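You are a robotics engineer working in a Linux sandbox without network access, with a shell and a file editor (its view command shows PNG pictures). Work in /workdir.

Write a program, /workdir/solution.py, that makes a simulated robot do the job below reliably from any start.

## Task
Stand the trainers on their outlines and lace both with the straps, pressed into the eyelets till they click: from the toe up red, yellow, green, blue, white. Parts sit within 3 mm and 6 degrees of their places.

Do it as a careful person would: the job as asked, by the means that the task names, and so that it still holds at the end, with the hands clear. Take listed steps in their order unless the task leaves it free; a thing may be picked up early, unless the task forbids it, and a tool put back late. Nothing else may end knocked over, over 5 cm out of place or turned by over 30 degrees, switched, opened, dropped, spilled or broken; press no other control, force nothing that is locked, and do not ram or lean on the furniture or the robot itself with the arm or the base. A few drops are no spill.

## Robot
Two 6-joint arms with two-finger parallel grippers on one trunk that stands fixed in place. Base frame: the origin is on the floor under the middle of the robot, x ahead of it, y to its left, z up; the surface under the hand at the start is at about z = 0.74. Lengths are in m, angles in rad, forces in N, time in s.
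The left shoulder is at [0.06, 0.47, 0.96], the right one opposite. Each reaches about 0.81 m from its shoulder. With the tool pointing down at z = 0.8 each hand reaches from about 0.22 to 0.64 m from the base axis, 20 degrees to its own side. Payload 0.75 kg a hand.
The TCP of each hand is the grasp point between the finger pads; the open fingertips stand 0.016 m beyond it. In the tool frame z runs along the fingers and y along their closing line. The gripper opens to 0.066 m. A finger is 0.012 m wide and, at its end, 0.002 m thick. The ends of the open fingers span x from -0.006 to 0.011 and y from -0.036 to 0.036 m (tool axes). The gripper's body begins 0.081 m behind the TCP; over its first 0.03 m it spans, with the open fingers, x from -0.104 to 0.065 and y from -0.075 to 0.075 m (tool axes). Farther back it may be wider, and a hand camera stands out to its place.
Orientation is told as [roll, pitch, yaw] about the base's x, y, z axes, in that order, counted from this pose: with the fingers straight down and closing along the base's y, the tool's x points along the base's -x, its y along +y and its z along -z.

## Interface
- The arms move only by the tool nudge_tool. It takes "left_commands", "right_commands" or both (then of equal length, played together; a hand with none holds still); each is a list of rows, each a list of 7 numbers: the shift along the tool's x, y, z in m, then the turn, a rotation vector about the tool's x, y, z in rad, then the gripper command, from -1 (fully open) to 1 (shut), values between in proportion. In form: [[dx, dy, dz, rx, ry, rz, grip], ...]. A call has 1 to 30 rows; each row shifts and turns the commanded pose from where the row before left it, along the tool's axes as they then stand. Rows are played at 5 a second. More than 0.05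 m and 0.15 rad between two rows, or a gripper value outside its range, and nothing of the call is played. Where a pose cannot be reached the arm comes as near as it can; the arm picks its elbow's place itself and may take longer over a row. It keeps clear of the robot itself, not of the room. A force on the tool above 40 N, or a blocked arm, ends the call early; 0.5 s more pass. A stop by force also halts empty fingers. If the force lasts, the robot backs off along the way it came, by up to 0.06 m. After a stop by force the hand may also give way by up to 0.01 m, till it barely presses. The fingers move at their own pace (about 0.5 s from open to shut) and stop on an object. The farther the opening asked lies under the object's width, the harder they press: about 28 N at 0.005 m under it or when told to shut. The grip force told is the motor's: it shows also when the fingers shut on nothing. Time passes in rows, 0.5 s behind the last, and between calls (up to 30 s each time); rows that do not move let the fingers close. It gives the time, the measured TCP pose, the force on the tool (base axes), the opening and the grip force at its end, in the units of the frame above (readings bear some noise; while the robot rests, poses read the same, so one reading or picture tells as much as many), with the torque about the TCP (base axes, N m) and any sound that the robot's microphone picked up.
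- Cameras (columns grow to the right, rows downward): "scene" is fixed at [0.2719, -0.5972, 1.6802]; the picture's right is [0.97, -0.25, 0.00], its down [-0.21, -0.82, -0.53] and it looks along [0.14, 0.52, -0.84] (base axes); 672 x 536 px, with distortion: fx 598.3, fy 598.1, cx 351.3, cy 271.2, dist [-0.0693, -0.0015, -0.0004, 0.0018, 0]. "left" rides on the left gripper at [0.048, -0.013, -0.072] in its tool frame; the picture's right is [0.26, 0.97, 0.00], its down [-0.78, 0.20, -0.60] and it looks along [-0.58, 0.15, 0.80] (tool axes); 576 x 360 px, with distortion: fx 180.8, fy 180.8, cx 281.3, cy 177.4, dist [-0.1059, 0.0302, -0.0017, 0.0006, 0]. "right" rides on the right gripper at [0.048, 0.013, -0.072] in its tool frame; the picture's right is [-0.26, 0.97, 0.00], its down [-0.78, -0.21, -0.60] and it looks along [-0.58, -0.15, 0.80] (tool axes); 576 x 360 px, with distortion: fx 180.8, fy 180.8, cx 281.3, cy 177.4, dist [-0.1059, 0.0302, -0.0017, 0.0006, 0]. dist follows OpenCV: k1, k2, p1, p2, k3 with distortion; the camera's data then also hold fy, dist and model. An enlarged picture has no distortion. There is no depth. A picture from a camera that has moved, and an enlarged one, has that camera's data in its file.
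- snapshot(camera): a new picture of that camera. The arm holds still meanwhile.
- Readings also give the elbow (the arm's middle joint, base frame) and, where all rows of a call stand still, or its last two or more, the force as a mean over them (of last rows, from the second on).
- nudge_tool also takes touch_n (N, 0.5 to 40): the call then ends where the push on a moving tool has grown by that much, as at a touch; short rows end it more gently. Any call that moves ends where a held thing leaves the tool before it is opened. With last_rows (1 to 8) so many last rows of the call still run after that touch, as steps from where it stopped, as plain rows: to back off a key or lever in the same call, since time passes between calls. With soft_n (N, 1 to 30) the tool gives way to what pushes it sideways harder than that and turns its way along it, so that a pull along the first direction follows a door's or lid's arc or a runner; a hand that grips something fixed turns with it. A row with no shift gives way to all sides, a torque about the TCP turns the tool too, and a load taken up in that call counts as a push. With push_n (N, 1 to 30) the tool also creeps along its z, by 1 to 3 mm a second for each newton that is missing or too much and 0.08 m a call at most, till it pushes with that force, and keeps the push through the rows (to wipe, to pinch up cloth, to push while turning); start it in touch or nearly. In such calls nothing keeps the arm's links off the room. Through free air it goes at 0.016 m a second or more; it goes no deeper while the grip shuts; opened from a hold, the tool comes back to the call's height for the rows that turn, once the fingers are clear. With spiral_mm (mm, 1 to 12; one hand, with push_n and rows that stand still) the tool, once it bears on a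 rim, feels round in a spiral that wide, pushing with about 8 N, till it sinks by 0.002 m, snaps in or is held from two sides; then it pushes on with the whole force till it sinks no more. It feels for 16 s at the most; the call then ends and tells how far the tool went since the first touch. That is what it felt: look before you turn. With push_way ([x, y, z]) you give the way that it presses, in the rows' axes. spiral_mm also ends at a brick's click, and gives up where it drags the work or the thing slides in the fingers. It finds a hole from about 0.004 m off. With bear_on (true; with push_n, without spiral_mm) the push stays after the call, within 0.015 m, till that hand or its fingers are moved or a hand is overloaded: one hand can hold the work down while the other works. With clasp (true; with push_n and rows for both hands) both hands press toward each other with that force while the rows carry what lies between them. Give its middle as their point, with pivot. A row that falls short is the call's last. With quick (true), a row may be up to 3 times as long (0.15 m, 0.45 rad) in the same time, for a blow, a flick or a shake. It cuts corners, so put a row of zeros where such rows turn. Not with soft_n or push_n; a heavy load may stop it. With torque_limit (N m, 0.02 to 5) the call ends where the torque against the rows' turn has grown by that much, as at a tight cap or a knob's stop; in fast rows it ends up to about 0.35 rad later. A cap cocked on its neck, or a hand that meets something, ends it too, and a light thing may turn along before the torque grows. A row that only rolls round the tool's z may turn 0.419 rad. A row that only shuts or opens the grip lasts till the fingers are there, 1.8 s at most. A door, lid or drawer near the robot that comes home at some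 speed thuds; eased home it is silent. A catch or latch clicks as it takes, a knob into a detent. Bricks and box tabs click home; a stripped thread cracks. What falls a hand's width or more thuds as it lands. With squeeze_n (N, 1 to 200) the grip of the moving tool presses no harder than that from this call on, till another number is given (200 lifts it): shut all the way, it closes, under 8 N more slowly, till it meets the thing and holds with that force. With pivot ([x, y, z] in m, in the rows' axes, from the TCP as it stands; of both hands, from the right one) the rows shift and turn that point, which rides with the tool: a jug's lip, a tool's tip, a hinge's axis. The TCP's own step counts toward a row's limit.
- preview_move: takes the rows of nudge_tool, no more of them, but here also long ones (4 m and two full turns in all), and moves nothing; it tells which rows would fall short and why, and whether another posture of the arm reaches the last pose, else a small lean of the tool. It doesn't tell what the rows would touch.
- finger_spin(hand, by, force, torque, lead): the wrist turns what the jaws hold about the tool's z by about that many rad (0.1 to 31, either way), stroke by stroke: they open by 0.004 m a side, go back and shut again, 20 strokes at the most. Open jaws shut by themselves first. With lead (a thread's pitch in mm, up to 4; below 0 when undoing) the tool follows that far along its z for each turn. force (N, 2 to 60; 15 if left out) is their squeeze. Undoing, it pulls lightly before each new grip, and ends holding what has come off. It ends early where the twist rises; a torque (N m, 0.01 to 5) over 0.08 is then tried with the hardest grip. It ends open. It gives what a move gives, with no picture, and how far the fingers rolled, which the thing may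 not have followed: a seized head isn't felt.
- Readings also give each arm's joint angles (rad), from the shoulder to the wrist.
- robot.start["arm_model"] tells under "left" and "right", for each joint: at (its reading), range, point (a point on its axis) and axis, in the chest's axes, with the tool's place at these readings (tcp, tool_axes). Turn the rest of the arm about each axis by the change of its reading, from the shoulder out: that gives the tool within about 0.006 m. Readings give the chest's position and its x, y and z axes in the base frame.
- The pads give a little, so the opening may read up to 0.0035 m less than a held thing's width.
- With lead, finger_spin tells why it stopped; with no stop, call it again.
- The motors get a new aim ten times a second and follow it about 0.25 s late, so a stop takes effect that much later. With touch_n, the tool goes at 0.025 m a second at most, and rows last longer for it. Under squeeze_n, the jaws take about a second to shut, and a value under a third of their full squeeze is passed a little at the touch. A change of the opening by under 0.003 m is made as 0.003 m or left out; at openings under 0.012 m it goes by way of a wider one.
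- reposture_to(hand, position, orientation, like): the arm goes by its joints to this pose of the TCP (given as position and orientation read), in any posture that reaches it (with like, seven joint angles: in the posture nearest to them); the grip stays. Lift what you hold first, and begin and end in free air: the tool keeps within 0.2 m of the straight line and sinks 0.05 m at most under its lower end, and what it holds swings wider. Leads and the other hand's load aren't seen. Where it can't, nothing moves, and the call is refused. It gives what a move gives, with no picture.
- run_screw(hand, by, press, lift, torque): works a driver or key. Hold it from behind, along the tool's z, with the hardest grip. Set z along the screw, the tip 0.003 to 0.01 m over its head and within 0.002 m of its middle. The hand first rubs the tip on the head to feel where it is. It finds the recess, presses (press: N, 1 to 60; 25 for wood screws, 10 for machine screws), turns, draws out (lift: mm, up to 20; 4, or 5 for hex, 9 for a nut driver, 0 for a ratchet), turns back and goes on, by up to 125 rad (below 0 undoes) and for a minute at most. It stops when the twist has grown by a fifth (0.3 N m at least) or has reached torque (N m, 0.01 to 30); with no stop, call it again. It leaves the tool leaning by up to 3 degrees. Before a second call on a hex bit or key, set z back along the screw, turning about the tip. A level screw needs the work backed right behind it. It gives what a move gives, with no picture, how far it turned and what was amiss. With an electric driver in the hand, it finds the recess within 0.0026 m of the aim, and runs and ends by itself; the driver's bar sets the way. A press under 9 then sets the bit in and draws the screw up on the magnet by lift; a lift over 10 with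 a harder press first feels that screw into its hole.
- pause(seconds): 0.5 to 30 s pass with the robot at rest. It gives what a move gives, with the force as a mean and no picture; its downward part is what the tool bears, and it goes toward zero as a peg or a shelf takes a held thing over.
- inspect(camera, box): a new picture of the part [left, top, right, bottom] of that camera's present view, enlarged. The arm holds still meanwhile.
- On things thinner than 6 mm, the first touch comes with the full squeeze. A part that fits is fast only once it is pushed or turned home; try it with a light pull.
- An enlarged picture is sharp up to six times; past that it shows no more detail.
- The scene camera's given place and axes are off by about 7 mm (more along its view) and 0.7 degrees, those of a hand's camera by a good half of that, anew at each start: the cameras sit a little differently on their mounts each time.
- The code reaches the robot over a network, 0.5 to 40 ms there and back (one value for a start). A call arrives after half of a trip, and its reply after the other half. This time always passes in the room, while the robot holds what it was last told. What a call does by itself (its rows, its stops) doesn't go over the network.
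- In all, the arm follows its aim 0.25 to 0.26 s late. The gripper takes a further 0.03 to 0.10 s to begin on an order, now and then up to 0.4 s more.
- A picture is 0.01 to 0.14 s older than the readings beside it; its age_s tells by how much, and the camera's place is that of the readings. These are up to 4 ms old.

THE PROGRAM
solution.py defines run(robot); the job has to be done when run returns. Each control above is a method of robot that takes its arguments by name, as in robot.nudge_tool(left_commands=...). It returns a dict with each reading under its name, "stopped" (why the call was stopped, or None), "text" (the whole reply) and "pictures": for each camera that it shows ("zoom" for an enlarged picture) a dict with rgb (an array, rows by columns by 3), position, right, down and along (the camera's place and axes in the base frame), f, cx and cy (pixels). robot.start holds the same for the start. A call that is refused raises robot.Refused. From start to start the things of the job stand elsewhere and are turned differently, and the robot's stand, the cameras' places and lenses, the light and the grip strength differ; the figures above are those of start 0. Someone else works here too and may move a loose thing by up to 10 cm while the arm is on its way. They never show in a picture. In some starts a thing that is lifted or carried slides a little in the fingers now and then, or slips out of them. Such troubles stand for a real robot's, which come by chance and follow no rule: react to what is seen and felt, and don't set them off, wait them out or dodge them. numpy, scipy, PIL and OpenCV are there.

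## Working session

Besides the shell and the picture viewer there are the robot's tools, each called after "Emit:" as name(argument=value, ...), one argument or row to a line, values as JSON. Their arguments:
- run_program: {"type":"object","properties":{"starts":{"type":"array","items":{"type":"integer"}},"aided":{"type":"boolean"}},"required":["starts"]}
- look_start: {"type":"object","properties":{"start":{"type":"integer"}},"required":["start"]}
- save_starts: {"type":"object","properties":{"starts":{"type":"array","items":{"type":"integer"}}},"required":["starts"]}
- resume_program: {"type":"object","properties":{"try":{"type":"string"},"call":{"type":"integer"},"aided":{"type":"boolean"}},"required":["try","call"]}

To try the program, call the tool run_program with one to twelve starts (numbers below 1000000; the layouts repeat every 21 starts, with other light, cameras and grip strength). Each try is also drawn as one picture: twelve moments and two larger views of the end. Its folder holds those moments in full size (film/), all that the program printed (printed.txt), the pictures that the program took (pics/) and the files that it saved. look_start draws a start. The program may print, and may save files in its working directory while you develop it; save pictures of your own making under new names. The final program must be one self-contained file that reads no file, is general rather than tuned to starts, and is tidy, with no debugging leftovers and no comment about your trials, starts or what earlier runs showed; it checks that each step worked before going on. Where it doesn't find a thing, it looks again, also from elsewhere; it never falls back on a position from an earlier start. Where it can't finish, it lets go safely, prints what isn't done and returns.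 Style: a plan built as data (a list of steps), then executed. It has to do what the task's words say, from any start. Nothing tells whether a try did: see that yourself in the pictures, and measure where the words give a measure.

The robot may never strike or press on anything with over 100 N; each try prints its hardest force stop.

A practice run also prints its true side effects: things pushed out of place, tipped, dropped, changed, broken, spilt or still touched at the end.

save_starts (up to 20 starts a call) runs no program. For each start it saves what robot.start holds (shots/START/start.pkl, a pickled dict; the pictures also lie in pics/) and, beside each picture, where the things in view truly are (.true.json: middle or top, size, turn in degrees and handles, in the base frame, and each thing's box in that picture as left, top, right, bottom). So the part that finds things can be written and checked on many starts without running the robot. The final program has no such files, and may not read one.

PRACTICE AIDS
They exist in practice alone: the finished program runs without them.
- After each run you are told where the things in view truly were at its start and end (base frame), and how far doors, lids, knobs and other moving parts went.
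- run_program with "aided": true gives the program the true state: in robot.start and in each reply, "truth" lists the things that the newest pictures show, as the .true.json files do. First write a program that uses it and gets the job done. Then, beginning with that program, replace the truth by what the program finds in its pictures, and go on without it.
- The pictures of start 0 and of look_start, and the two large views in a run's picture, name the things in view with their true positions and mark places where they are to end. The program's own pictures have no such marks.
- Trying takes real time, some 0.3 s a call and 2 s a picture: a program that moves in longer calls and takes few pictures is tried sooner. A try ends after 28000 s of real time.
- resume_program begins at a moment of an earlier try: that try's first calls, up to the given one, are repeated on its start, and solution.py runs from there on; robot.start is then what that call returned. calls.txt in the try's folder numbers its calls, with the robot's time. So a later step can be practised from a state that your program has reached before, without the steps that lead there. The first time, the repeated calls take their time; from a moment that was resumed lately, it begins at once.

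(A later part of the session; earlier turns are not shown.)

```bash
cd /workdir; cat src/60_spotting.py src/70_trainer.py src/75_grasps.py
```

```text
# --------------------------------------------------------- the table's top

def at_rest(height, rolls, pitches, yaws):
    """Poses of a strap whose block is at a height, for all these angles in degrees."""
    return [flat(0, 0, height, yaw * DEG) @ pose(rot(Y * pitch * DEG) @ rot(X * roll * DEG)) @ shift(-BLOCK)
            for roll in rolls for pitch in pitches for yaw in yaws]


LYING = pose(rot(X * 90 * DEG), Z * (TABLE + BLOCK_HALF[1]))
RESTS = np.array(at_rest(LYING[2, 3], [90], [0], range(0, 360, 8))
                 + at_rest(RACK + BLOCK[2], [0], [0], np.arange(0, 180, 7.5)))
FALLEN = np.array([*RESTS, *at_rest(BOARD + BLOCK_HALF[1], [90], [0], range(0, 360, 8)),
                   *at_rest(TABLE + BLOCK_HALF[2], [180], [0], range(0, 180, 8))])
TUMBLED = np.array([rest for height in (0.035, 0.06, 0.085, 0.11) for rest in at_rest(
    TABLE + height, (0, 45, 90, 135, 180), (-25, 0, 25), range(0, 360, 15))])


def square(size):
    return np.ones((int(size) | 1,) * 2, np.uint8)


def is_lying(strap):
    return abs(strap[..., 2, 1]) > 0.7


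def colour_at(picture, uv):
    levels = {colour: sample(picture.layer(colour), uv[None])[0, 0] for colour in COLOURS}
    levels["white"] = 0.2
    return max(levels, key=levels.get)


def spot_straps(picture, colour, near, radius, rests):
    """For each thin thing of this colour near a point: a score and the likeliest poses at rest."""
    scale = picture.f / max(picture.local(near)[2], 0.05)
    ridges = cv2.morphologyEx(picture.layer(colour), cv2.MORPH_TOPHAT, square(0.022 * scale))
    ridges *= picture.hidden == 0
    faint = 0.07 if colour == "white" else 0.2
    heat = blur(cv2.morphologyEx(np.minimum(ridges / faint, 2), cv2.MORPH_OPEN, square(3.5 * MM * scale)),
                3 * MM * scale)
    peaks = np.argwhere((heat == cv2.dilate(heat, square(0.014 * scale))) & (heat > 0.5))[:, ::-1]
    peaks = peaks[np.linalg.norm((picture.on_level(peaks, near[2]) - near)[:, :2], axis=1) < radius]
    ridges = blur(ridges, 0.4 * MM * scale)
    middles = np.array([lump.mean(0) for lump in STRAPS[colour].lumps])
    middles = np.array([carry(rest, middles) for rest in rests]) + Z * (colour == "white") * 2 * MM
    blocks = middles[:, 0]
    nudges = lattice([-4 * MM] * 2, [4 * MM] * 2, 1.2 * MM) * scale
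    weights = np.ones(middles.shape[:2])
    weights[np.ix_(rests[:, 2, 2] > 0.9, [2, 7])] = 0
    found = []
    for peak in peaks:
        if colour_at(picture, peak) != colour:
            continue
        places = picture.on_level(np.tile(peak, (len(rests), 1)), blocks[:, 2])
        inside = picture.project(middles + (places - blocks)[:, None])
        along = unit(inside[:, [1]] - inside[:, [6]]) * 8 * MM * scale
        across = along[..., ::-1] * [1, -1]
        band = inside[:, [4, 9]]
        beside = np.hstack([band + across, band - across, inside[:, [1]] + along, inside[:, [6]] - along])
        on, off = (sample(ridges, uv.reshape(1, -1, 2) + nudges[:, None]).reshape(len(nudges), *uv.shape[:2])
                   for uv in (inside, beside))
        full = 0.55 * ridges[peak[1], peak[0]] + 0.1 * faint
        on, off = np.minimum(on / full, 1), np.minimum(off / full, 1)
        scores = (on * weights).sum(2) / weights.sum(1) - 0.7 * off.mean(2) - 0.3 * off.max(2)
        best = np.argsort(-scores.max(0))[:4 + len(rests) // 100]
        places = picture.on_level(peak + nudges[scores.argmax(0)[best]], blocks[best, 2])
        found.append((scores.max(), [shift(p - blocks[k]) @ rests[k] for p, k in zip(places, best)]))
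    found.sort(key=lambda entry: -entry[0])
    return [(score, poses) for k, (score, poses) in enumerate(found)
            if score > 0.3 and all(gap(poses[0], other[0]) > 0.03 for _, other in found[:k])]


def fit_resting(picture, colour, guesses, disturbed=False):
    """The best fit from these guesses; unless it was disturbed, a strap lies flat or stands upright."""
    fits = []
    for guess in guesses:
        level = abs(guess[2, 1:3]).max() > np.cos(7 * DEG)
        if level:
            doubt = spread([5, 10, 5], [1.5, 8, 1.5]) if is_lying(guess) else spread([5, 5, 6], [2, 4, 8])
            fits.append((0.04, Fit(picture, STRAPS[colour], colour, guess, doubt, 2.5 * MM)))
        if disturbed or not level:
            fits.append((0, Fit(picture, STRAPS[colour], colour, guess, spread(8, [15, 8, 8]), 2.5 * MM)))
    return max(fits, key=lambda entry: entry[0] + entry[1].support)[1]


def fit_held(picture, colour, guess, doubt):
    """Fit a strap that the fingers hold; if that is unclear, start from nearby too."""
    best = Fit(picture, STRAPS[colour], colour, guess, doubt, 2 * MM)
    starts = [(shift(picture.pose[:3, 1] * sign * off * MM) @ guess, doubt, 1.2 * MM)
              for off in (1.5, 3, 4.5, 6) for sign in (1, -1)]
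    starts += [(turned(guess, Y * pitch * DEG), 4 * doubt, 7 * MM) for pitch in (0, 20, -20, 40, -40)]
    for start in starts:
        if best.support < 0.7:
            best = max(best, Fit(picture, STRAPS[colour], colour, *start), key=lambda fit: fit.support)
    return best


def has_ends(picture, colour, strap):
    """Whether what looks like a strap ends at its heads, as a streak of light does not."""
    heads, beyond = (
        sample(picture.layer(colour), picture.project(carry(strap, np.array(
            [X * end * (PIN_SPAN[colour] / 2 + more) + lattice([-MM, -MM, MM], [MM, MM, 3 * MM], MM)
             for end in (-1, 1)])))).mean(1) for more in (0, 8 * MM))
    return abs(heads - beyond).max() > 0.08


class Kerbs:
    """The edges of the racks and the board near a point, from a picture taken over it."""

    def __init__(self, picture, point):
        self.low = point[:2] - 0.05
        top, foot = (Map(picture, self.low, self.low + 0.1, height, MM).layer("wood") for height in (RACK, TABLE))
        wood = cv2.morphologyEx(np.uint8(np.minimum(top, foot) > 0.5), cv2.MORPH_OPEN, square(5))
        inside, outside = (np.minimum(cv2.distanceTransform(mask, cv2.DIST_L2, 3), 50) for mask in (wood, 1 - wood))
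        self.depths = (inside - outside) * MM

    def inside(self, points):
        """How far within the wood's edge these points are, seen from above."""
        return sample(self.depths, ((points[:, :2] - self.low) / MM)[None])[0]

    def intrusion(self, points):
        return np.minimum(self.inside(points), RACK - points[:, 2]).max()


class Ground:
    """How high things may stand, judged by where the scene camera sees bare table or wood."""

    LOW, HIGH, SPACING = np.array([0.0, -0.7]), np.array([1.0, 0.8]), 5 * MM

    def __init__(self, picture, board):
        self.picture = picture
        r, g, b = cv2.split(np.log(blur(picture.rgb.astype(np.float32), 2) + 10))
        tones = np.dstack([g, r - b, g - (r + b) / 2])
        smooth = picture.hidden == 0
        for layer in (r, g, b):
            smooth &= np.hypot(*np.gradient(layer)) < 0.009
        count, patch = cv2.connectedComponents(
            cv2.morphologyEx(smooth.astype(np.uint8), cv2.MORPH_OPEN, square(5)), connectivity=4)
        area = np.bincount(patch.ravel())
        tone = np.array([np.bincount(patch.ravel(), layer.ravel()) / area for layer in cv2.split(tones)]).T
        uv = picture.project(carry(board, lattice([-0.3, -0.2, -0.012], [-0.2, 0.2, -0.012], 0.01)))
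        column, row = uv[picture.shows(uv)].astype(int).T
        table = tone[1 + np.bincount(patch[row, column], minlength=count)[1:].argmax()]
        alike = (area > 1500) & (abs(tone - table - [-0.3, 0, 0]) < [0.42, 0.04, 0.02]).all(1)
        alike[0] = False
        wood = cv2.inRange(tones, table + [-0.7, 0.22, 0.005], table + [0.5, 0.82, 0.115]) // 255
        wood = cv2.morphologyEx(wood, cv2.MORPH_OPEN, square(9))
        self.table = cv2.dilate(alike[patch].astype(np.uint8), square(7))
        self.bare = cv2.morphologyEx(self.table | wood, cv2.MORPH_CLOSE, square(31))
        x, y = np.meshgrid(*(np.arange(a, b, self.SPACING) for a, b in zip(self.LOW, self.HIGH)))
        cells = np.dstack([x, y, np.full_like(x, TABLE)])
        heights = np.full(x.shape, 0.15, np.float32)
        for height in np.arange(0.142, 0.01, -0.01):
            heights[self.sees(self.bare, cells + Z * height)] = height
        heights = cv2.morphologyEx(heights, cv2.MORPH_OPEN, square(3))
        heights[self.sees(wood, cells + Z * (RACK - TABLE))] = RACK - TABLE + 0.016
        heights[self.sees(self.table, cells)] = 0
        self.heights = blur(cv2.dilate(heights, square(3)), 0.8)

    def height(self, points):
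        return sample(self.heights, ((points[:, :2] - self.LOW) / self.SPACING)[None])[0]

    def sees(self, mask, points):
        uv = self.picture.project(points).astype(np.float32)
        return cv2.remap(mask, uv[..., 0], uv[..., 1], cv2.INTER_NEAREST) > 0

    def surrounds(self, point):
        """The share of bare ground in a ring round a point."""
        return self.sees(self.bare, (point + np.vstack([circle(24) * 0.025, circle(24) * 0.045]))[None]).mean()
# ---------------------------------------------------------------- trainers

class Trainer:
    """One trainer, its outline, and the arm on its side, in whose eyes both are known."""

    def __init__(self, cell, arm):
        self.cell, self.arm = cell, arm
        self.name = "right trainer" if arm.side > 0 else "left trainer"
        self.eyelets, self.outline = Eyelets(arm.side > 0), Outline(arm.side > 0)
        self.middle = self.eyelets.points.mean(0)
        self.pose = self.place = self.place_in_scene = self.outline_fits = self.grasp = None
        self.seats = {colour: flat(*pair.mean(0) + Z * SEAT_HEIGHT, 90 * DEG)
                      for colour, pair in zip(COLOURS, self.eyelets.pairs)}
        self.laced = []

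    def find_outline(self):
        """Measure the outline from several sides, which also calibrates the arm."""
        guess, fits = self.cell.board @ shift(Y * self.arm.side * OUTLINES_APART / 2), []
        in_scene, inward = guess, -self.arm.side * DEG
        for reach in (0.012, 0.004):
            in_scene = Fit(self.cell.scene, self.outline, "paint", in_scene,
                           spread([8, 8, 0.1], [0.1, 0.1, 3]), reach, 0.05).pose
        for tilt, azimuth, distance, roll in ((25, 40, 0.25, 70), (35, 35, 0.27, 0), (30, 10, 0.33, -40),
                                              (45, 0, 0.3, 0), (40, 20, 0.33, 30), (50, 10, 0.27, -20)):
            if not self.arm.view(guess[:3, 3], tilt * DEG, azimuth * inward, distance, roll * inward, 24 * DEG):
                continue
            picture = self.arm.look(carry(guess, self.outline.points), 0.025)
            fit = Fit(picture, self.outline, "paint", guess, spread(20, 4), 0.03, 0.05)
            fit = Fit(picture, self.outline, "paint", fit.pose, spread(20, 4), 0.008, 0.05)
            if fit.support > 0.75 and fit.count > 80:
                fits.append(fit)
                guess = learn_offsets(self.arm, fits, [])
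            if len(fits) == 4:
                break
        if len(fits) < 2:
            raise Failed(f"the outline of the {self.name} was not seen")
        self.place, self.place_in_scene, self.outline_fits = guess, in_scene, fits

    def fit(self, picture, guess, doubt):
        """Fit the eyelets that the straps laced so far leave in view."""
        for colour in self.laced:
            picture.hide(STRAPS[colour], guess @ self.seats[colour])
        return fit_eyelets(picture, self.eyelets, guess, doubt)

    def track(self, guess, doubt=spread(5, 3)):
        """The trainer's pose by its eyelets, if it is still about where it was."""
        fit = self.fit(self.arm.look(carry(guess, self.eyelets.points), 0.016), guess, doubt)
        return fit if fit.support > 0.7 - 0.03 * len(self.laced) and fit.count > 100 - 16 * len(self.laced) else None

    def find(self):
        """Find the trainer afresh: where it last was, else by the scene camera, else by looking round."""
        def beside(x, y):
            return shift(Z * (TABLE - BOARD)) @ self.place @ shift([x, self.arm.side * y, 0])

        def hints():
            yield self.pose
            for afresh in (False, True):
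                yield spot_eyelets(self.cell.survey(afresh), self.eyelets,
                                   carry(beside(0, 0.14), self.middle), 0.19)
            for x, y in ((0, 0.14), (-0.12, 0.14), (0, 0), (0, 0.26), (-0.12, 0.26)):
                yield beside(x, y)

        def guesses(near):
            if self.laced:
                yield self.pose
            for radius in (0.075, 0.15):
                yield find_eyelets(self.arm.look(near, radius), self.eyelets, near, radius + 0.04)

        for hint in hints():
            if hint is None:
                continue
            near = carry(hint, self.middle)
            if not self.arm.view(near, 35 * DEG, np.clip(yaw_of(hint), -40 * DEG, 40 * DEG), 0.19):
                continue
            for guess in guesses(near):
                is_own = guess is not None and self.arm.side * between(self.place, guess)[1] > -0.06
                fit = self.track(guess, spread(10, 8)) if is_own else None
                if fit:
                    self.pose = fit.pose
                    return fit
        raise Failed(f"the {self.name} was not found")

    @property
    def to_scene(self):
        """What turns a pose as this arm knows it into one as the scene camera sees it."""
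        return self.place_in_scene @ inverse(self.place)

    def is_home(self):
        """Whether it stands flat between its pegs, which leave it under 2 mm of play."""
        off = between(self.place, self.pose)
        return (np.hypot(*off[:2]) < 8 * MM and abs(off[2]) < 4 * MM
                and np.hypot(*off[3:5]) < 1.7 * DEG and abs(off[5]) < 3 * DEG)

    def take(self):
        """Pinch the nearer eyelet flap over the trainer's middle; False if it had moved."""
        arm = self.arm
        grasps = [frame(downward(tilt * DEG, 0), Y, [0.014, arm.side * 0.0297, 0.096]) for tilt in (30, 20, 10, 40)]
        self.grasp = min(grasps, key=lambda grasp: sum(
            arm.strain(shift(Z * height) @ where @ grasp) for where in (self.pose, self.place) for height in (0, 0.06)))
        arm.set_opening(0.027)
        for back, go in ((0.04, arm.travel), (0.026, arm.move), (0.016, arm.move)):
            go(self.pose @ self.grasp @ shift(-Z * back))
            fit = self.track(self.pose)
            if not fit:
                return False
            self.pose = fit.pose
            if back < 0.03 and np.hypot(*between(self.pose @ self.grasp, arm.tip)[:2]) < 2 * MM:
                break
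        arm.move(self.pose @ self.grasp @ shift(Z * MM), stride=0.004, learn=False)
        arm.work_fingers(0)
        fit = self.track(self.pose)
        if not fit or not 0.0145 < arm.opening < 0.024:
            return False
        self.pose = fit.pose
        off = between(self.pose @ self.grasp, arm.tip)
        return abs(off[0]) < 6 * MM and off[2] > -4 * MM

    def carry_to(self, where, stride=0.012, **options):
        """Move the held trainer to a pose and see how it sits then; False if it has slipped."""
        arm = self.arm
        held = inverse(arm.tip) @ self.pose
        arm.move(where @ inverse(held), stride=stride, **options)
        fit = self.track(arm.tip @ held, spread(5, 5)) if arm.opening > 0.012 else None
        if fit:
            self.pose = fit.pose
        return fit is not None

    def set_down(self):
        """Lift the held trainer over the pegs and lower it between them; False if it slipped."""
        over = 0.052
        level = flat(*self.pose[:2, 3], BOARD + over, yaw_of(self.pose))
        if not (self.carry_to(shift(Z * 0.02) @ self.pose, 0.006) and self.carry_to(level)
                and self.carry_to(shift(Z * over) @ self.place, 0.02)):
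            return False
        for x, y in ((-0.5, 0), (-0.5, 3), (-0.5, -3), (-3.5, 0), (2.5, 0)):
            aim = self.place @ shift([x * MM, y * MM, 0])
            for height in (0.044, 0.038, 0.033, 0.028):
                if not self.carry_to(shift(Z * height) @ aim, 0.004):
                    return False
                off = between(aim, self.pose)
                if np.hypot(*off[:2]) < 1.3 * MM and abs(off[5]) < 0.4 * DEG:
                    break
            if not self.carry_to(shift(-Z * 0.006) @ aim, 0.005, learn=False):
                return False
            if between(self.place, self.pose)[2] < 6 * MM:
                return True
            if not self.carry_to(shift(Z * over) @ self.place, 0.008):
                return False
        return False

    def let_go(self):
        arm = self.arm
        arm.rest()
        arm.work_fingers(0.027)
        arm.ease(-0.035 * arm.tip[:3, 2], 0.012)

    def measure(self):
        """Find the outline and the trainer, and calibrate the arm by both."""
        self.find_outline()
        fit = self.find()
        self.place = learn_offsets(self.arm, self.outline_fits, [fit])
        self.pose = self.arm.tip @ self.arm.mount @ inverse(fit.picture.pose) @ fit.pose

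    def stand(self):
        """Stand the trainer on its outline."""
        for _ in range(4):
            self.arm.set_opening(FULL_OPENING)
            self.find()
            if self.is_home():
                return
            lag = self.arm.lag.copy()
            if self.take():
                self.set_down()
            self.arm.lag = lag
            self.let_go()
        raise Failed(f"the {self.name} is not on its outline")


# ------------------------------------------------------------------ grasps

class Grasp:
    """Where the tip goes in a strap's axes, and where it sits once the fingers have shut.

    A grasp that laces can carry the strap straight into the eyelets; with any
    other the strap is first laid where such a grasp is possible.
    """

    def __init__(self, held, width, laces=False, cost=0.0, askew=(0, 0)):
        self.held, self.width, self.laces, self.cost = held, width, laces, cost
        yaw, roll = askew
        self.tip = turned(np.eye(4), Y * yaw) @ held @ pose(rot(X * roll))


def by_the_ends(slant, flip):
    """Pinch the block's ends just above the band, slanted from over the strap toward its side."""
    low = 4.95 * abs(np.cos(slant)) - 4.07
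    tip = frame([0, -np.sin(slant), -np.cos(slant)], flip * X, [0, low * MM, 0])
    back, across = np.mgrid[0:12:25j, 0:1:41j].reshape(2, -1)
    pad = np.c_[(9.9 + 0.538 * back) * across - 4.95 - 0.339 * back, 0 * back, -back]
    _, y, z = carry(tip, pad * MM).T / MM
    band = 6.6 + 1.7 * np.sqrt(np.maximum(1 - (y / 3.23) ** 2, 0))
    return shift(Z * MM * ((band - z)[abs(y) < 3.23].max() + 0.2)) @ tip


def across_the_block(down, closing, lean):
    """Pinch two long faces of the block, leaning along the strap."""
    depth = 4.07 - 4.95 * abs(np.sin(lean)) if down[1] else 1.5
    return frame(down * np.cos(lean) + X * np.sin(lean), closing,
                 BLOCK + MM * (down * depth + X * 2.5 * np.sin(lean)))


def by_the_band(end, flip, lean):
    """Pinch the band of a lying strap between the block and a head."""
    slope = rot(Y * end * 12 * DEG)
    return frame(slope @ [np.sin(lean), -np.cos(lean), 0], flip * slope[:, 2],
                 MM * np.array([15 * end, 4.95 * abs(np.sin(lean)) - 4.07, 5.5]))


def all_grasps():
    length, width, height = 2 * BLOCK_HALF
    grasps = [Grasp(by_the_ends(slant * DEG, flip), length, True, cost) for slant, flip, cost in (
        (54, 1, 0), (50, 1, 0.01), (60, 1, 0.02), (46, 1, 0.03), (66, 1, 0.1), (54, -1, 0.15), (46, -1, 0.2))]
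    for flip in (1, -1):
        plain = [(by_the_ends(slant * DEG, flip), length, 0.0008 * abs(slant - 75))
                 for slant in (0, 25, 44, 54, 66, 78, 90, 102, 114, 124, 134)]
        for lean in (0, -15, 15, -28, 28, -38, 38, -46, 46):
            plain += [(across_the_block(-Y, flip * Z, lean * DEG), height, 0.0008 * abs(lean)),
                      (across_the_block(-Z, flip * Y, lean * DEG), width, 0.0008 * abs(lean)),
                      (across_the_block(Z, flip * Y, lean * DEG), width, 0.0008 * abs(lean))]
        plain += [(by_the_band(end, flip, lean * DEG), 3.4 * MM, 0.15 + 0.002 * abs(lean))
                  for end in (1, -1) for lean in (0, -12, 12)]
        grasps += [Grasp(held, size, False, 0.3 + cost + (abs(yaw) + 1.5 * abs(roll)) / 100,
                         (yaw * DEG, roll * DEG))
                   for held, size, cost in plain for yaw in (0, -15, 15) for roll in (0, -10, 10)]
    return grasps


GRASPS = all_grasps()
FORKS = [Grasp(frame(-Z, flip * Y, Z * 2.2 * MM), 2 * BLOCK_HALF[1]) for flip in (1, -1)]
HALF_TURN = pose(rot(Z * np.pi))
PLAY = 0.01


def finger_corners(opening, backs):
    """The corners of both fingers at these distances behind their ends."""
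    return np.vstack([lump[4:] for back in backs for lump in finger_solid(opening, back).lumps])


REACHING = np.vstack([HAND, finger_corners(0.026, (0.035, 0.05, 0.065, 0.08))])
FINGER_ENDS = {width: finger_corners(width + PLAY, (0, 0.005, 0.01, 0.016, 0.024, 0.035))
               for width in {grasp.width for grasp in GRASPS}}
```

```bash
cd /workdir; cat src/80_strap.py src/90_main.py
```

```text
# ------------------------------------------------------------------ straps

class Strap:
    """One strap on its way from the table into its trainer's eyelets."""

    def __init__(self, trainer, colour):
        self.trainer, self.colour, self.arm, self.cell = trainer, colour, trainer.arm, trainer.cell
        self.name = f"{colour} strap of the {trainer.name}"
        self.solid, self.row = STRAPS[colour], COLOURS.index(colour)
        self.pose = self.held = self.width = self.kerbs = self.lever_way = None
        self.across = OUTLINES_APART / 2
        self.disturbed, self.jams, self.tried = False, 0, []
        self.eyelets_seen = self.eyelets_missing = False

    @property
    def seat(self):
        """The strap's pose once it has clicked in."""
        return self.trainer.pose @ self.trainer.seats[self.colour]

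    @property
    def rests(self):
        return FALLEN if self.disturbed else RESTS

    # Finding it

    def is_fair_game(self, strap):
        """Whether a place is within this arm's share of the table; only what fell can be on the board."""
        x, y, _ = between(self.trainer.place, strap)[:3] * [1, self.arm.side, 1]
        on_board = abs(x) < 0.17 and y < 0.06
        return y > -self.across and x < 0.24 and (self.disturbed or not on_board)

    def scene_hints(self, afresh):
        """Where the scene camera suggests such a strap, the likeliest first."""
        scene, hints = self.cell.survey(afresh), []
        near = carry(self.trainer.place_in_scene, [-0.05, self.arm.side * 0.17, TABLE - BOARD])
        for score, guesses in spot_straps(scene, self.colour, near, 0.45, self.rests):
            strap = inverse(self.trainer.to_scene) @ guesses[0]
            if self.is_fair_game(strap) and len(hints) < 10:
                score += fit_resting(scene, self.colour, guesses[:3]).support
                score += 0.2 * self.cell.ground.surrounds(guesses[0][:3, 3])
                outward = self.arm.side * between(self.trainer.place, strap)[1]
                hints.append((score + 3 * min(outward, 0.04), strap[:3, 3]))
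        return [place for _, place in sorted(hints, key=lambda hint: -hint[0])]

    def places_to_look(self):
        """Where it last was, where the scene camera suggests, and then all round."""
        if self.pose is None:
            yield from self.scene_hints(False)[:1]
        else:
            yield np.r_[self.pose[:2, 3], TABLE]
        yield from self.scene_hints(True)[:3]
        for x, y in ((0.12, 0.18), (0.08, 0.35), (-0.07, 0.33), (-0.07, 0.17), (-0.24, 0.33),
                     (-0.24, 0.15), (-0.25, -0.03)):
            yield carry(self.trainer.place, [x, self.arm.side * y, TABLE - BOARD])

    def confirm(self, picture, guesses):
        """Take a closer look at what may be the strap; True if it is."""
        if self.jams and gap(guesses[0], self.pose) < 0.03:
            guesses = guesses + [turned(self.pose, -X * roll * DEG) for roll in (0, 12, 25)]
        fit = fit_resting(picture, self.colour, guesses, self.disturbed)
        if fit.support < 0.4:
            return False
        picture = self.arm.look(fit.pose[:3, 3], 0.05)
        fit = fit_resting(picture, self.colour, [fit.pose], self.disturbed)
        if fit.support < 0.6 or fit.count < 60 or not has_ends(picture, self.colour, fit.pose):
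            return False
        self.pose, self.kerbs = fit.pose, Kerbs(picture, fit.pose[:3, 3])
        return True

    def seek_near(self, place, rests):
        """Look down on a place; True if the strap is there or thereabouts."""
        away = place - self.arm.shoulder
        if not self.arm.view(place, 10 * DEG, np.arctan2(away[1], away[0]), 0.2, lead=10 * DEG):
            return False
        for radius in (0.05, 0.14):
            picture = self.arm.look(place, radius)
            for _, guesses in spot_straps(picture, self.colour, place, radius + 0.04, rests)[:4]:
                if self.is_fair_game(guesses[0]) and self.confirm(picture, guesses):
                    return True
        return False

    def find(self):
        """Find the strap, on this arm's half of the table if it is there."""
        for across in (self.across, 0.18):
            self.across = across
            for place in self.places_to_look():
                if self.seek_near(place, self.rests):
                    return
        raise Failed(f"the {self.name} was not found")

    def track(self):
        """Measure the resting strap again from close by; False if it is no longer there."""
        picture = self.arm.look(carry(self.pose, self.solid.points), 0.012)
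        block = carry(self.pose, BLOCK)
        moved = picture.project(block) + slide(picture, self.solid, self.colour, self.pose, 0.009)[0]
        guess = shift(picture.on_level([moved], block[2])[0] - block) @ self.pose
        fit = fit_resting(picture, self.colour, [guess], self.disturbed)
        if fit.support < 0.5:
            return False
        self.pose = fit.pose
        return True

    # Taking it

    def trouble(self, tip):
        """How badly the hand would sit at a pose: near the arm's limits, or deep in what may stand there."""
        if tip[2, 2] > -np.cos(57 * DEG):
            return np.inf
        strain = self.arm.strain(tip) + self.arm.strain(tip @ shift(-Z * 0.045))
        if strain == np.inf:
            return strain
        points = carry(self.trainer.to_scene @ tip, REACHING)
        room = points[:, 2] - TABLE - self.cell.ground.height(points)
        return 0.15 * strain + 10 * np.maximum(0.008 - room, 0).sum()

    def lacing_strain(self, held):
        return sum(self.arm.strain(shift(Z * height) @ self.seat @ held) for height in (0, 0.03))

    def lacing_grasps(self):
        """The grasps that can set this strap into its eyelets, each with its cost."""
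        costs = {grasp: grasp.cost + 0.3 * self.lacing_strain(grasp.held) for grasp in GRASPS if grasp.laces}
        return {grasp: cost for grasp, cost in costs.items() if cost < np.inf}

    def cheapest_free(self, options):
        """Of options (cost, tip, ...), the cheapest at which the arm keeps clear of the robot itself."""
        blocked = []
        for option in sorted((option for option in options if option[0] < np.inf), key=lambda option: option[0]):
            tip = option[1]
            if len(blocked) < 40 and not any(gap(tip, other) < 0.02 and angle(tip, other) < 0.25 for other in blocked):
                if self.arm.is_free(tip @ shift(-Z * 0.045), shift(-Z * 0.003) @ tip):
                    return option
                blocked.append(tip)
        raise Failed(f"the {self.name} is out of reach")

    def choose_grasp(self):
        """The best grasp; the strap's pose is turned end for end if that suits it."""
        def option(strap, grasp, cost):
            tip = strap @ grasp.tip
            cost += self.trouble(tip)
            if cost < np.inf:
                cost += 0.2 * sum(gap(grasp.tip, other.tip) < 0.01 and angle(grasp.tip, other.tip) < 25 * DEG
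                                  for other in self.tried)
                if self.kerbs and strap[2, 3] < TABLE + 0.011:
                    cost += 200 * max(self.kerbs.intrusion(carry(tip, FINGER_ENDS[grasp.width])) + 2.5 * MM, 0)
            return cost, tip, strap, grasp

        costs = {grasp: grasp.cost for grasp in GRASPS if not grasp.laces} | self.lacing_grasps()
        _, _, self.pose, grasp = self.cheapest_free(
            option(strap, *entry) for strap in (self.pose, self.pose @ HALF_TURN) for entry in costs.items())
        return grasp

    def pinch(self, grasp):
        """Close in on the strap and shut the fingers on it; False if that did not work."""
        arm = self.arm
        arm.set_opening(grasp.width + PLAY)
        for back, go in ((0.045, arm.travel), (0.024, arm.move), (0.013, arm.move), (0.009, arm.move)):
            target = self.pose @ grasp.tip @ shift(-Z * back)
            if not arm.reaches(target):
                return False
            go(target)
            if not self.track():
                return False
            if back < 0.02 and np.hypot(*between(self.pose @ grasp.tip, arm.tip)[:2]) < 1.6 * MM:
                break
        target = shift(-Z * MM) @ self.pose @ grasp.tip @ shift(Z * 0.5 * MM)
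        arm.follow(arm.line(target, 0.004), rest=1, learn=False)
        arm.work_fingers(0)
        self.held, self.width = grasp.held, arm.opening
        return -3 * MM < arm.opening - grasp.width < 1.5 * MM and self.is_held()

    def is_held(self):
        return self.arm.grip == 1 and self.arm.opening > max(0.5 * self.width, MM)

    def check_hold(self, doubt=spread([0.5, 1, 1], [4, 1.5, 1.5]), also=()):
        """See how the strap sits in the fingers; the picture, or None if it has gone."""
        arm = self.arm
        self.pose = arm.tip @ inverse(self.held)
        if not self.is_held():
            return None
        picture = arm.look(np.vstack([carry(self.pose, self.solid.points), *also]), 0.008)
        picture.evens_out_light = False
        fit = fit_held(picture, self.colour, self.pose, doubt)
        if fit.support > 0.4:
            self.pose = fit.pose
            self.held = inverse(self.pose) @ arm.tip
        picture.hide(self.solid, self.pose)
        return picture

    def lift(self):
        """Pull gently upward for as long as the strap comes along; False if it is jammed or has gone."""
        self.disturbed = True
        for _ in range(5):
            rise = self.arm.ease(Z * min(0.03 + 0.003 * self.jams, 0.045), 0.008)
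            if rise < 0.004 or not self.is_held():
                break
            if rise > 0.02:
                return self.check_hold(spread([1, 2, 2], [8, 3, 3])) is not None
        self.jams += -0.006 < self.pose[2, 3] - RACK < 0.012
        return False

    def take(self):
        """Pinch the strap and lift it; False if that did not work."""
        grasp = self.choose_grasp()
        self.tried.append(grasp)
        return self.pinch(grasp) and self.lift()

    def work_loose(self):
        """Lever a strap whose pins are jammed in the rack a little way over, and try to lift it."""
        def option(strap, grasp):
            rolls = np.linspace(0, min(16 * DEG, 55 * DEG + np.arcsin(strap[2, 1])), 9)
            cost = sum(self.trouble(turned(strap, -X * roll) @ grasp.tip) for roll in rolls[::4])
            if self.lever_way is None:
                ahead = carry(strap, lattice([-0.03, 0.008, 0], [0.03, 0.03, 0], 0.004))
                cost -= 3 * (self.kerbs.inside(ahead) > 0).mean()
            elif self.lever_way @ strap[:3, 1] < 0:
                cost = np.inf
            return cost, strap @ grasp.tip, strap, grasp, rolls

        _, _, self.pose, grasp, rolls = self.cheapest_free(
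            option(strap, grasp) for strap in (self.pose, self.pose @ HALF_TURN) for grasp in FORKS)
        if not self.pinch(grasp):
            return False
        if self.jams > 1:
            self.lever_way = self.pose[:3, 1]
            self.lever(rolls[1:])
        return self.lift()

    def lever(self, rolls):
        """Roll the hand and push the block sideways, within the arm's limit, till the strap gives a little."""
        arm = self.arm
        held = inverse(self.pose) @ arm.tip
        arm.follow([arm.joints_for(turned(self.pose, -X * roll) @ held) for roll in rolls], rest=1, learn=False)
        way, aim, start, force = unit(self.pose[:3, :3] @ [0, 1, -0.15]), arm.aim, arm.tip, 8.0
        for _ in range(10):
            if arm.play([aim + arm.leads_for(way * force, arm.joints)] * 2)["stopped"]:
                force *= 0.8
            else:
                arm.note(arm.robot.pause(seconds=0.5 + force / 8))
                force = min(force + np.clip(0.6 * (35 - np.linalg.norm(arm.force)), -6, 7), 36)
            if gap(arm.tip, start) > 0.006 or not self.is_held():
                break
        arm.rest()

    def ways_to_lay(self, place, yaw):
        """Poses in which the held strap can be left, each with a toll: on its side, or about to keel over."""
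        turns = [(toll, flat(*place, yaw) @ pose(rot(X * roll * DEG)) @ end)
                 for roll, toll in ((90, 0), (55, 0.3), (125, 0.3), (30, 0.4)) for end in (np.eye(4), HALF_TURN)]
        anyhow = frame(-Z, heading(yaw), place) @ inverse(self.held)
        for toll, strap in turns + [(2.0, anyhow)]:
            lowest = min(carry(strap, self.solid.points)[:, 2].min(), (strap @ self.held)[2, 3])
            yield toll, shift(Z * (TABLE - lowest)) @ strap

    def places_aside(self):
        """Ways to leave the held strap on bare table, where it can be taken for lacing."""
        grasps = self.lacing_grasps()
        for x, y in lattice([-0.28, 0.03], [-0.02, 0.24], 0.036):
            place = carry(self.trainer.place, [x, self.arm.side * y, 0]) * [1, 1, 0]
            around = carry(self.trainer.to_scene, place + np.vstack([circle(12) * r for r in (0.015, 0.03, 0.045)]))
            clutter = 30 * self.cell.ground.height(around).mean()
            for yaw in np.arange(0, 360, 20) * DEG if clutter < 0.5 else ():
                lying = flat(*place, yaw) @ LYING
                cost = clutter + 0.1 * np.hypot(x + 0.1, y - 0.13) + min(
                    cost + self.trouble(end @ grasp.tip)
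                    for grasp, cost in grasps.items() for end in (lying, lying @ HALF_TURN))
                for toll, strap in self.ways_to_lay(place, yaw) if cost < np.inf else ():
                    yield cost + toll + self.trouble(strap @ self.held), strap @ self.held, strap

    def put_aside(self):
        """Leave the held strap where it can be taken for lacing; whether its pose is still known."""
        arm = self.arm
        _, _, strap = self.cheapest_free(self.places_aside())
        arm.travel(shift(Z * 0.02) @ strap @ self.held)
        self.jams, self.tried, self.kerbs, self.lever_way = 0, [], None, None
        if self.check_hold() is None:
            return False
        arm.follow(arm.line(shift(-Z * MM) @ strap @ self.held, 0.005), rest=1, learn=False)
        self.pose = arm.tip @ inverse(self.held)
        self.pose[2, 3] = strap[2, 3]
        arm.release()
        return abs(strap[2, 1]) > 0.98 and abs(strap[2, 0]) < 0.03

    # Lacing it

    def is_fit_to_lace(self):
        """Whether the strap is held squarely, by its block's ends, with the eyelets to come in view."""
        slant = np.arctan2(-self.held[1, 2], -self.held[2, 2])
        return (38 * DEG < slant < 69 * DEG and abs(self.held[0, 1]) > np.cos(10 * DEG)
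                and self.lacing_strain(self.held) < np.inf)

    def measure(self):
        """See the held strap and the eyelets together; its shift and turn from its seat, or None."""
        trainer = self.trainer
        picture = self.check_hold(also=carry(trainer.pose, trainer.eyelets.pairs[self.row:self.row + 3]))
        if picture is None:
            return None
        fit = trainer.fit(picture, trainer.pose, spread(4, 0.7))
        self.eyelets_seen = fit.support > 0.55 and fit.count > 20
        if self.eyelets_seen:
            trainer.pose, self.eyelets_missing = fit.pose, False
        return between(self.seat, self.pose)

    def lead_to(self, before, above, go=None, **options):
        """Move the held strap to a place before and above its seat, in millimetres, and measure."""
        (go or self.arm.move)(self.seat @ shift(MM * np.array([0, before, above])) @ self.held, **options)
        return self.measure()

    def line_up(self):
        """Bring the pins to just over the eyelets; False if the strap has gone or sits badly."""
        for before, above in ((4, 17), (0, 12), (0, 11), (0, 10.5), (0, 10)):
            off = self.lead_to(before, above, stride=0.004)
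            if off is None or not self.is_fit_to_lace():
                return False
            if self.eyelets_seen and np.hypot(*off[:2]) < 1.3 * MM and abs(off[5]) < 1.5 * DEG:
                break
        return not self.eyelets_missing

    def has_clicked(self):
        return self.arm.sounds[-1:] == ["snap"]

    def press(self, hardest):
        """Push the threaded strap straight down, harder and harder, till it clicks."""
        arm = self.arm
        aim, start, leads = arm.aim, arm.tip, arm.leads_for(-Z, arm.joints)
        for force in range(4, hardest + 1, 4):
            if self.has_clicked() or gap(arm.tip, start) > 5 * MM:
                break
            if arm.play([aim + force * leads] * 2)["stopped"]:
                break
        arm.rest()

    def is_fast(self):
        """Try the strap that has clicked with a light pull, and ease off again if it stays in."""
        standing = self.trainer.pose
        rise = self.arm.ease(Z * 0.008, 0.004)
        off = self.measure()
        self.trainer.pose = standing
        if not self.has_clicked() or (off is not None and self.eyelets_seen and off[2] > 3 * MM):
            return False
        self.arm.ease(-Z * (max(rise, 0) + MM), 0.004)
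        return True

    def thread(self):
        """Lower the pins into the eyelets, press, and let go once the strap is fast."""
        arm = self.arm
        self.eyelets_missing = True
        if self.lead_to(12, 26, arm.travel) is None:
            return False
        for hardest in (16, 20, 24, 24, 28):
            arm.sounds.clear()
            off = self.lead_to(0, -1.5, stride=0.003, learn=False) if self.line_up() else None
            if off is None:
                return False
            threaded = np.hypot(*off[:2]) < 2.6 * MM and off[2] < 4 * MM and abs(off[3]) < 8 * DEG
            self.press(hardest if threaded else 0)
            if self.has_clicked() and self.is_fast():
                arm.release()
                return self.has_clicked()
            arm.ease(Z * 0.014, 0.005)
        return False

    def lace(self):
        """Take the strap, set it into its eyelets and press it home."""
        known = False
        for _ in range(14):
            if not known:
                self.find()
            taken = self.work_loose() if self.jams and self.pose[2, 2] > 0.72 else self.take()
            if taken and self.is_fit_to_lace() and self.thread():
                self.trainer.laced.append(self.colour)
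                return
            known = False
            if taken and self.is_held():
                known = self.put_aside()
                if self.eyelets_missing:
                    self.eyelets_missing = known = False
                    self.trainer.stand()
            if self.arm.grip == 1:
                self.arm.release()
        raise Failed(f"the {self.name} is not laced")

    def is_seated(self):
        """Look whether the strap sits in its eyelets."""
        picture = self.arm.look(carry(self.seat, self.solid.points), 0.015)
        picture.evens_out_light = False
        fit = Fit(picture, SEATED[self.colour], self.colour, self.seat, spread(3, 4), 2 * MM)
        off = between(self.seat, fit.pose)
        return fit.support > 0.25 and np.linalg.norm(off[:3]) < 6 * MM and np.linalg.norm(off[3:]) < 14 * DEG


# ----------------------------------------------------------------- the job

class Cell:
    """The robot and what it knows of the table; its public methods are the steps of the plan."""

    def __init__(self, robot):
        self.robot = robot
        self.arms = {name: Arm(robot, name) for name in SIDES}
        self.trainers = {"left": Trainer(self, self.arms["right"]),
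                         "right": Trainer(self, self.arms["left"])}
        self.straps = {(side, colour): Strap(self.trainers[side], colour) for side in SIDES for colour in COLOURS}
        self.scene = self.board = self.ground = None

    def park(self, but=None):
        """Draw the arms back from the table."""
        for _ in range(5):
            moves = [(arm, arm.way_to(arm.parked)) for arm in self.arms.values()
                     if arm is not but and gap(arm.tip, arm.parked) > 0.05]
            if not moves:
                return
            together(*moves)
        raise Failed("an arm could not be drawn back")

    def survey(self, afresh=True):
        """Look the table over with the scene camera."""
        if afresh or self.scene is None:
            self.park()
            scene = survey(self.robot)
            if self.board is None:
                self.board = spot_board(scene)
            if self.board is None:
                raise Failed("the board was not seen")
            self.scene, self.ground = scene, Ground(scene, self.board)
        return self.scene

    def calibrate(self):
        """Learn where the hands' cameras sit."""
        for y in (0.3, 0.15, 0.36, 0.22):
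            unknown = [arm for arm in self.arms.values() if not arm.calibrated]
            for arm in unknown:
                arm.set_opening(FULL_OPENING)
            if unknown:
                together(*[(arm, arm.way_to(frame(-Z, Y, [0.25, arm.side * y, 0.95]))) for arm in unknown])
            for arm in unknown:
                arm.calibrated = find_fingers(arm)
        if not all(arm.calibrated for arm in self.arms.values()):
            raise Failed("the fingertips were not seen")

    def trainer(self, side):
        """A trainer, with the other arm out of the way."""
        self.park(but=self.trainers[side].arm)
        return self.trainers[side]

    def measure(self, side):
        self.trainer(side).measure()

    def stand(self, side):
        self.trainer(side).stand()

    def lace(self, side, colour):
        if colour not in self.trainer(side).laced:
            self.straps[side, colour].lace()

    def inspect(self, side):
        """Look whether a trainer is still on its outline with all its straps in."""
        trainer = self.trainer(side)
        trainer.arm.set_opening(FULL_OPENING)
        if not trainer.arm.view(carry(trainer.pose, trainer.middle), 25 * DEG, 0, 0.15):
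            raise Failed(f"the {trainer.name} cannot be viewed")
        missing = [colour for colour in COLOURS if not self.straps[side, colour].is_seated()]
        if missing:
            raise Failed(f"not seen in the eyelets of the {trainer.name}: " + ", ".join(missing))
        if not trainer.is_home():
            raise Failed(f"the {trainer.name} has left its outline")


SIDES = ("left", "right")
PLAN = [
    ("calibrate",),
    ("survey",),
    *[(action, side) for side in SIDES for action in ("measure", "stand")],
    ("survey",),
    *[("lace", side, colour) for colour in COLOURS for side in SIDES],
    *[("inspect", side) for side in SIDES],
]
ATTEMPTS = 3


def attempt(action, *arguments):
    """Call an action; None if it has worked, else what went wrong."""
    try:
        action(*arguments)
    except Exception as error:
        return str(error) or type(error).__name__
    return None


def carry_out(cell, action, *arguments):
    """Do one step of the plan, letting go after each failure; None if it has worked, else what went wrong."""
    for _ in range(ATTEMPTS):
        problem = attempt(getattr(cell, action), *arguments)
        if problem is None:
            break
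        for arm in cell.arms.values():
            attempt(arm.let_go)
    return problem


def run(robot):
    cell, given_up = Cell(robot), set()
    for task in PLAN:
        concerned = set(task[1:2] or SIDES)
        problem = "an earlier step failed" if concerned <= given_up else carry_out(cell, *task)
        if problem:
            given_up |= concerned
            print("Not done:", " ".join(task), "-", problem)
    problem = carry_out(cell, "park")
    if problem:
        print("Not done: park -", problem)
    elif not given_up:
        print("Both trainers stand on their outlines and are laced.")
```

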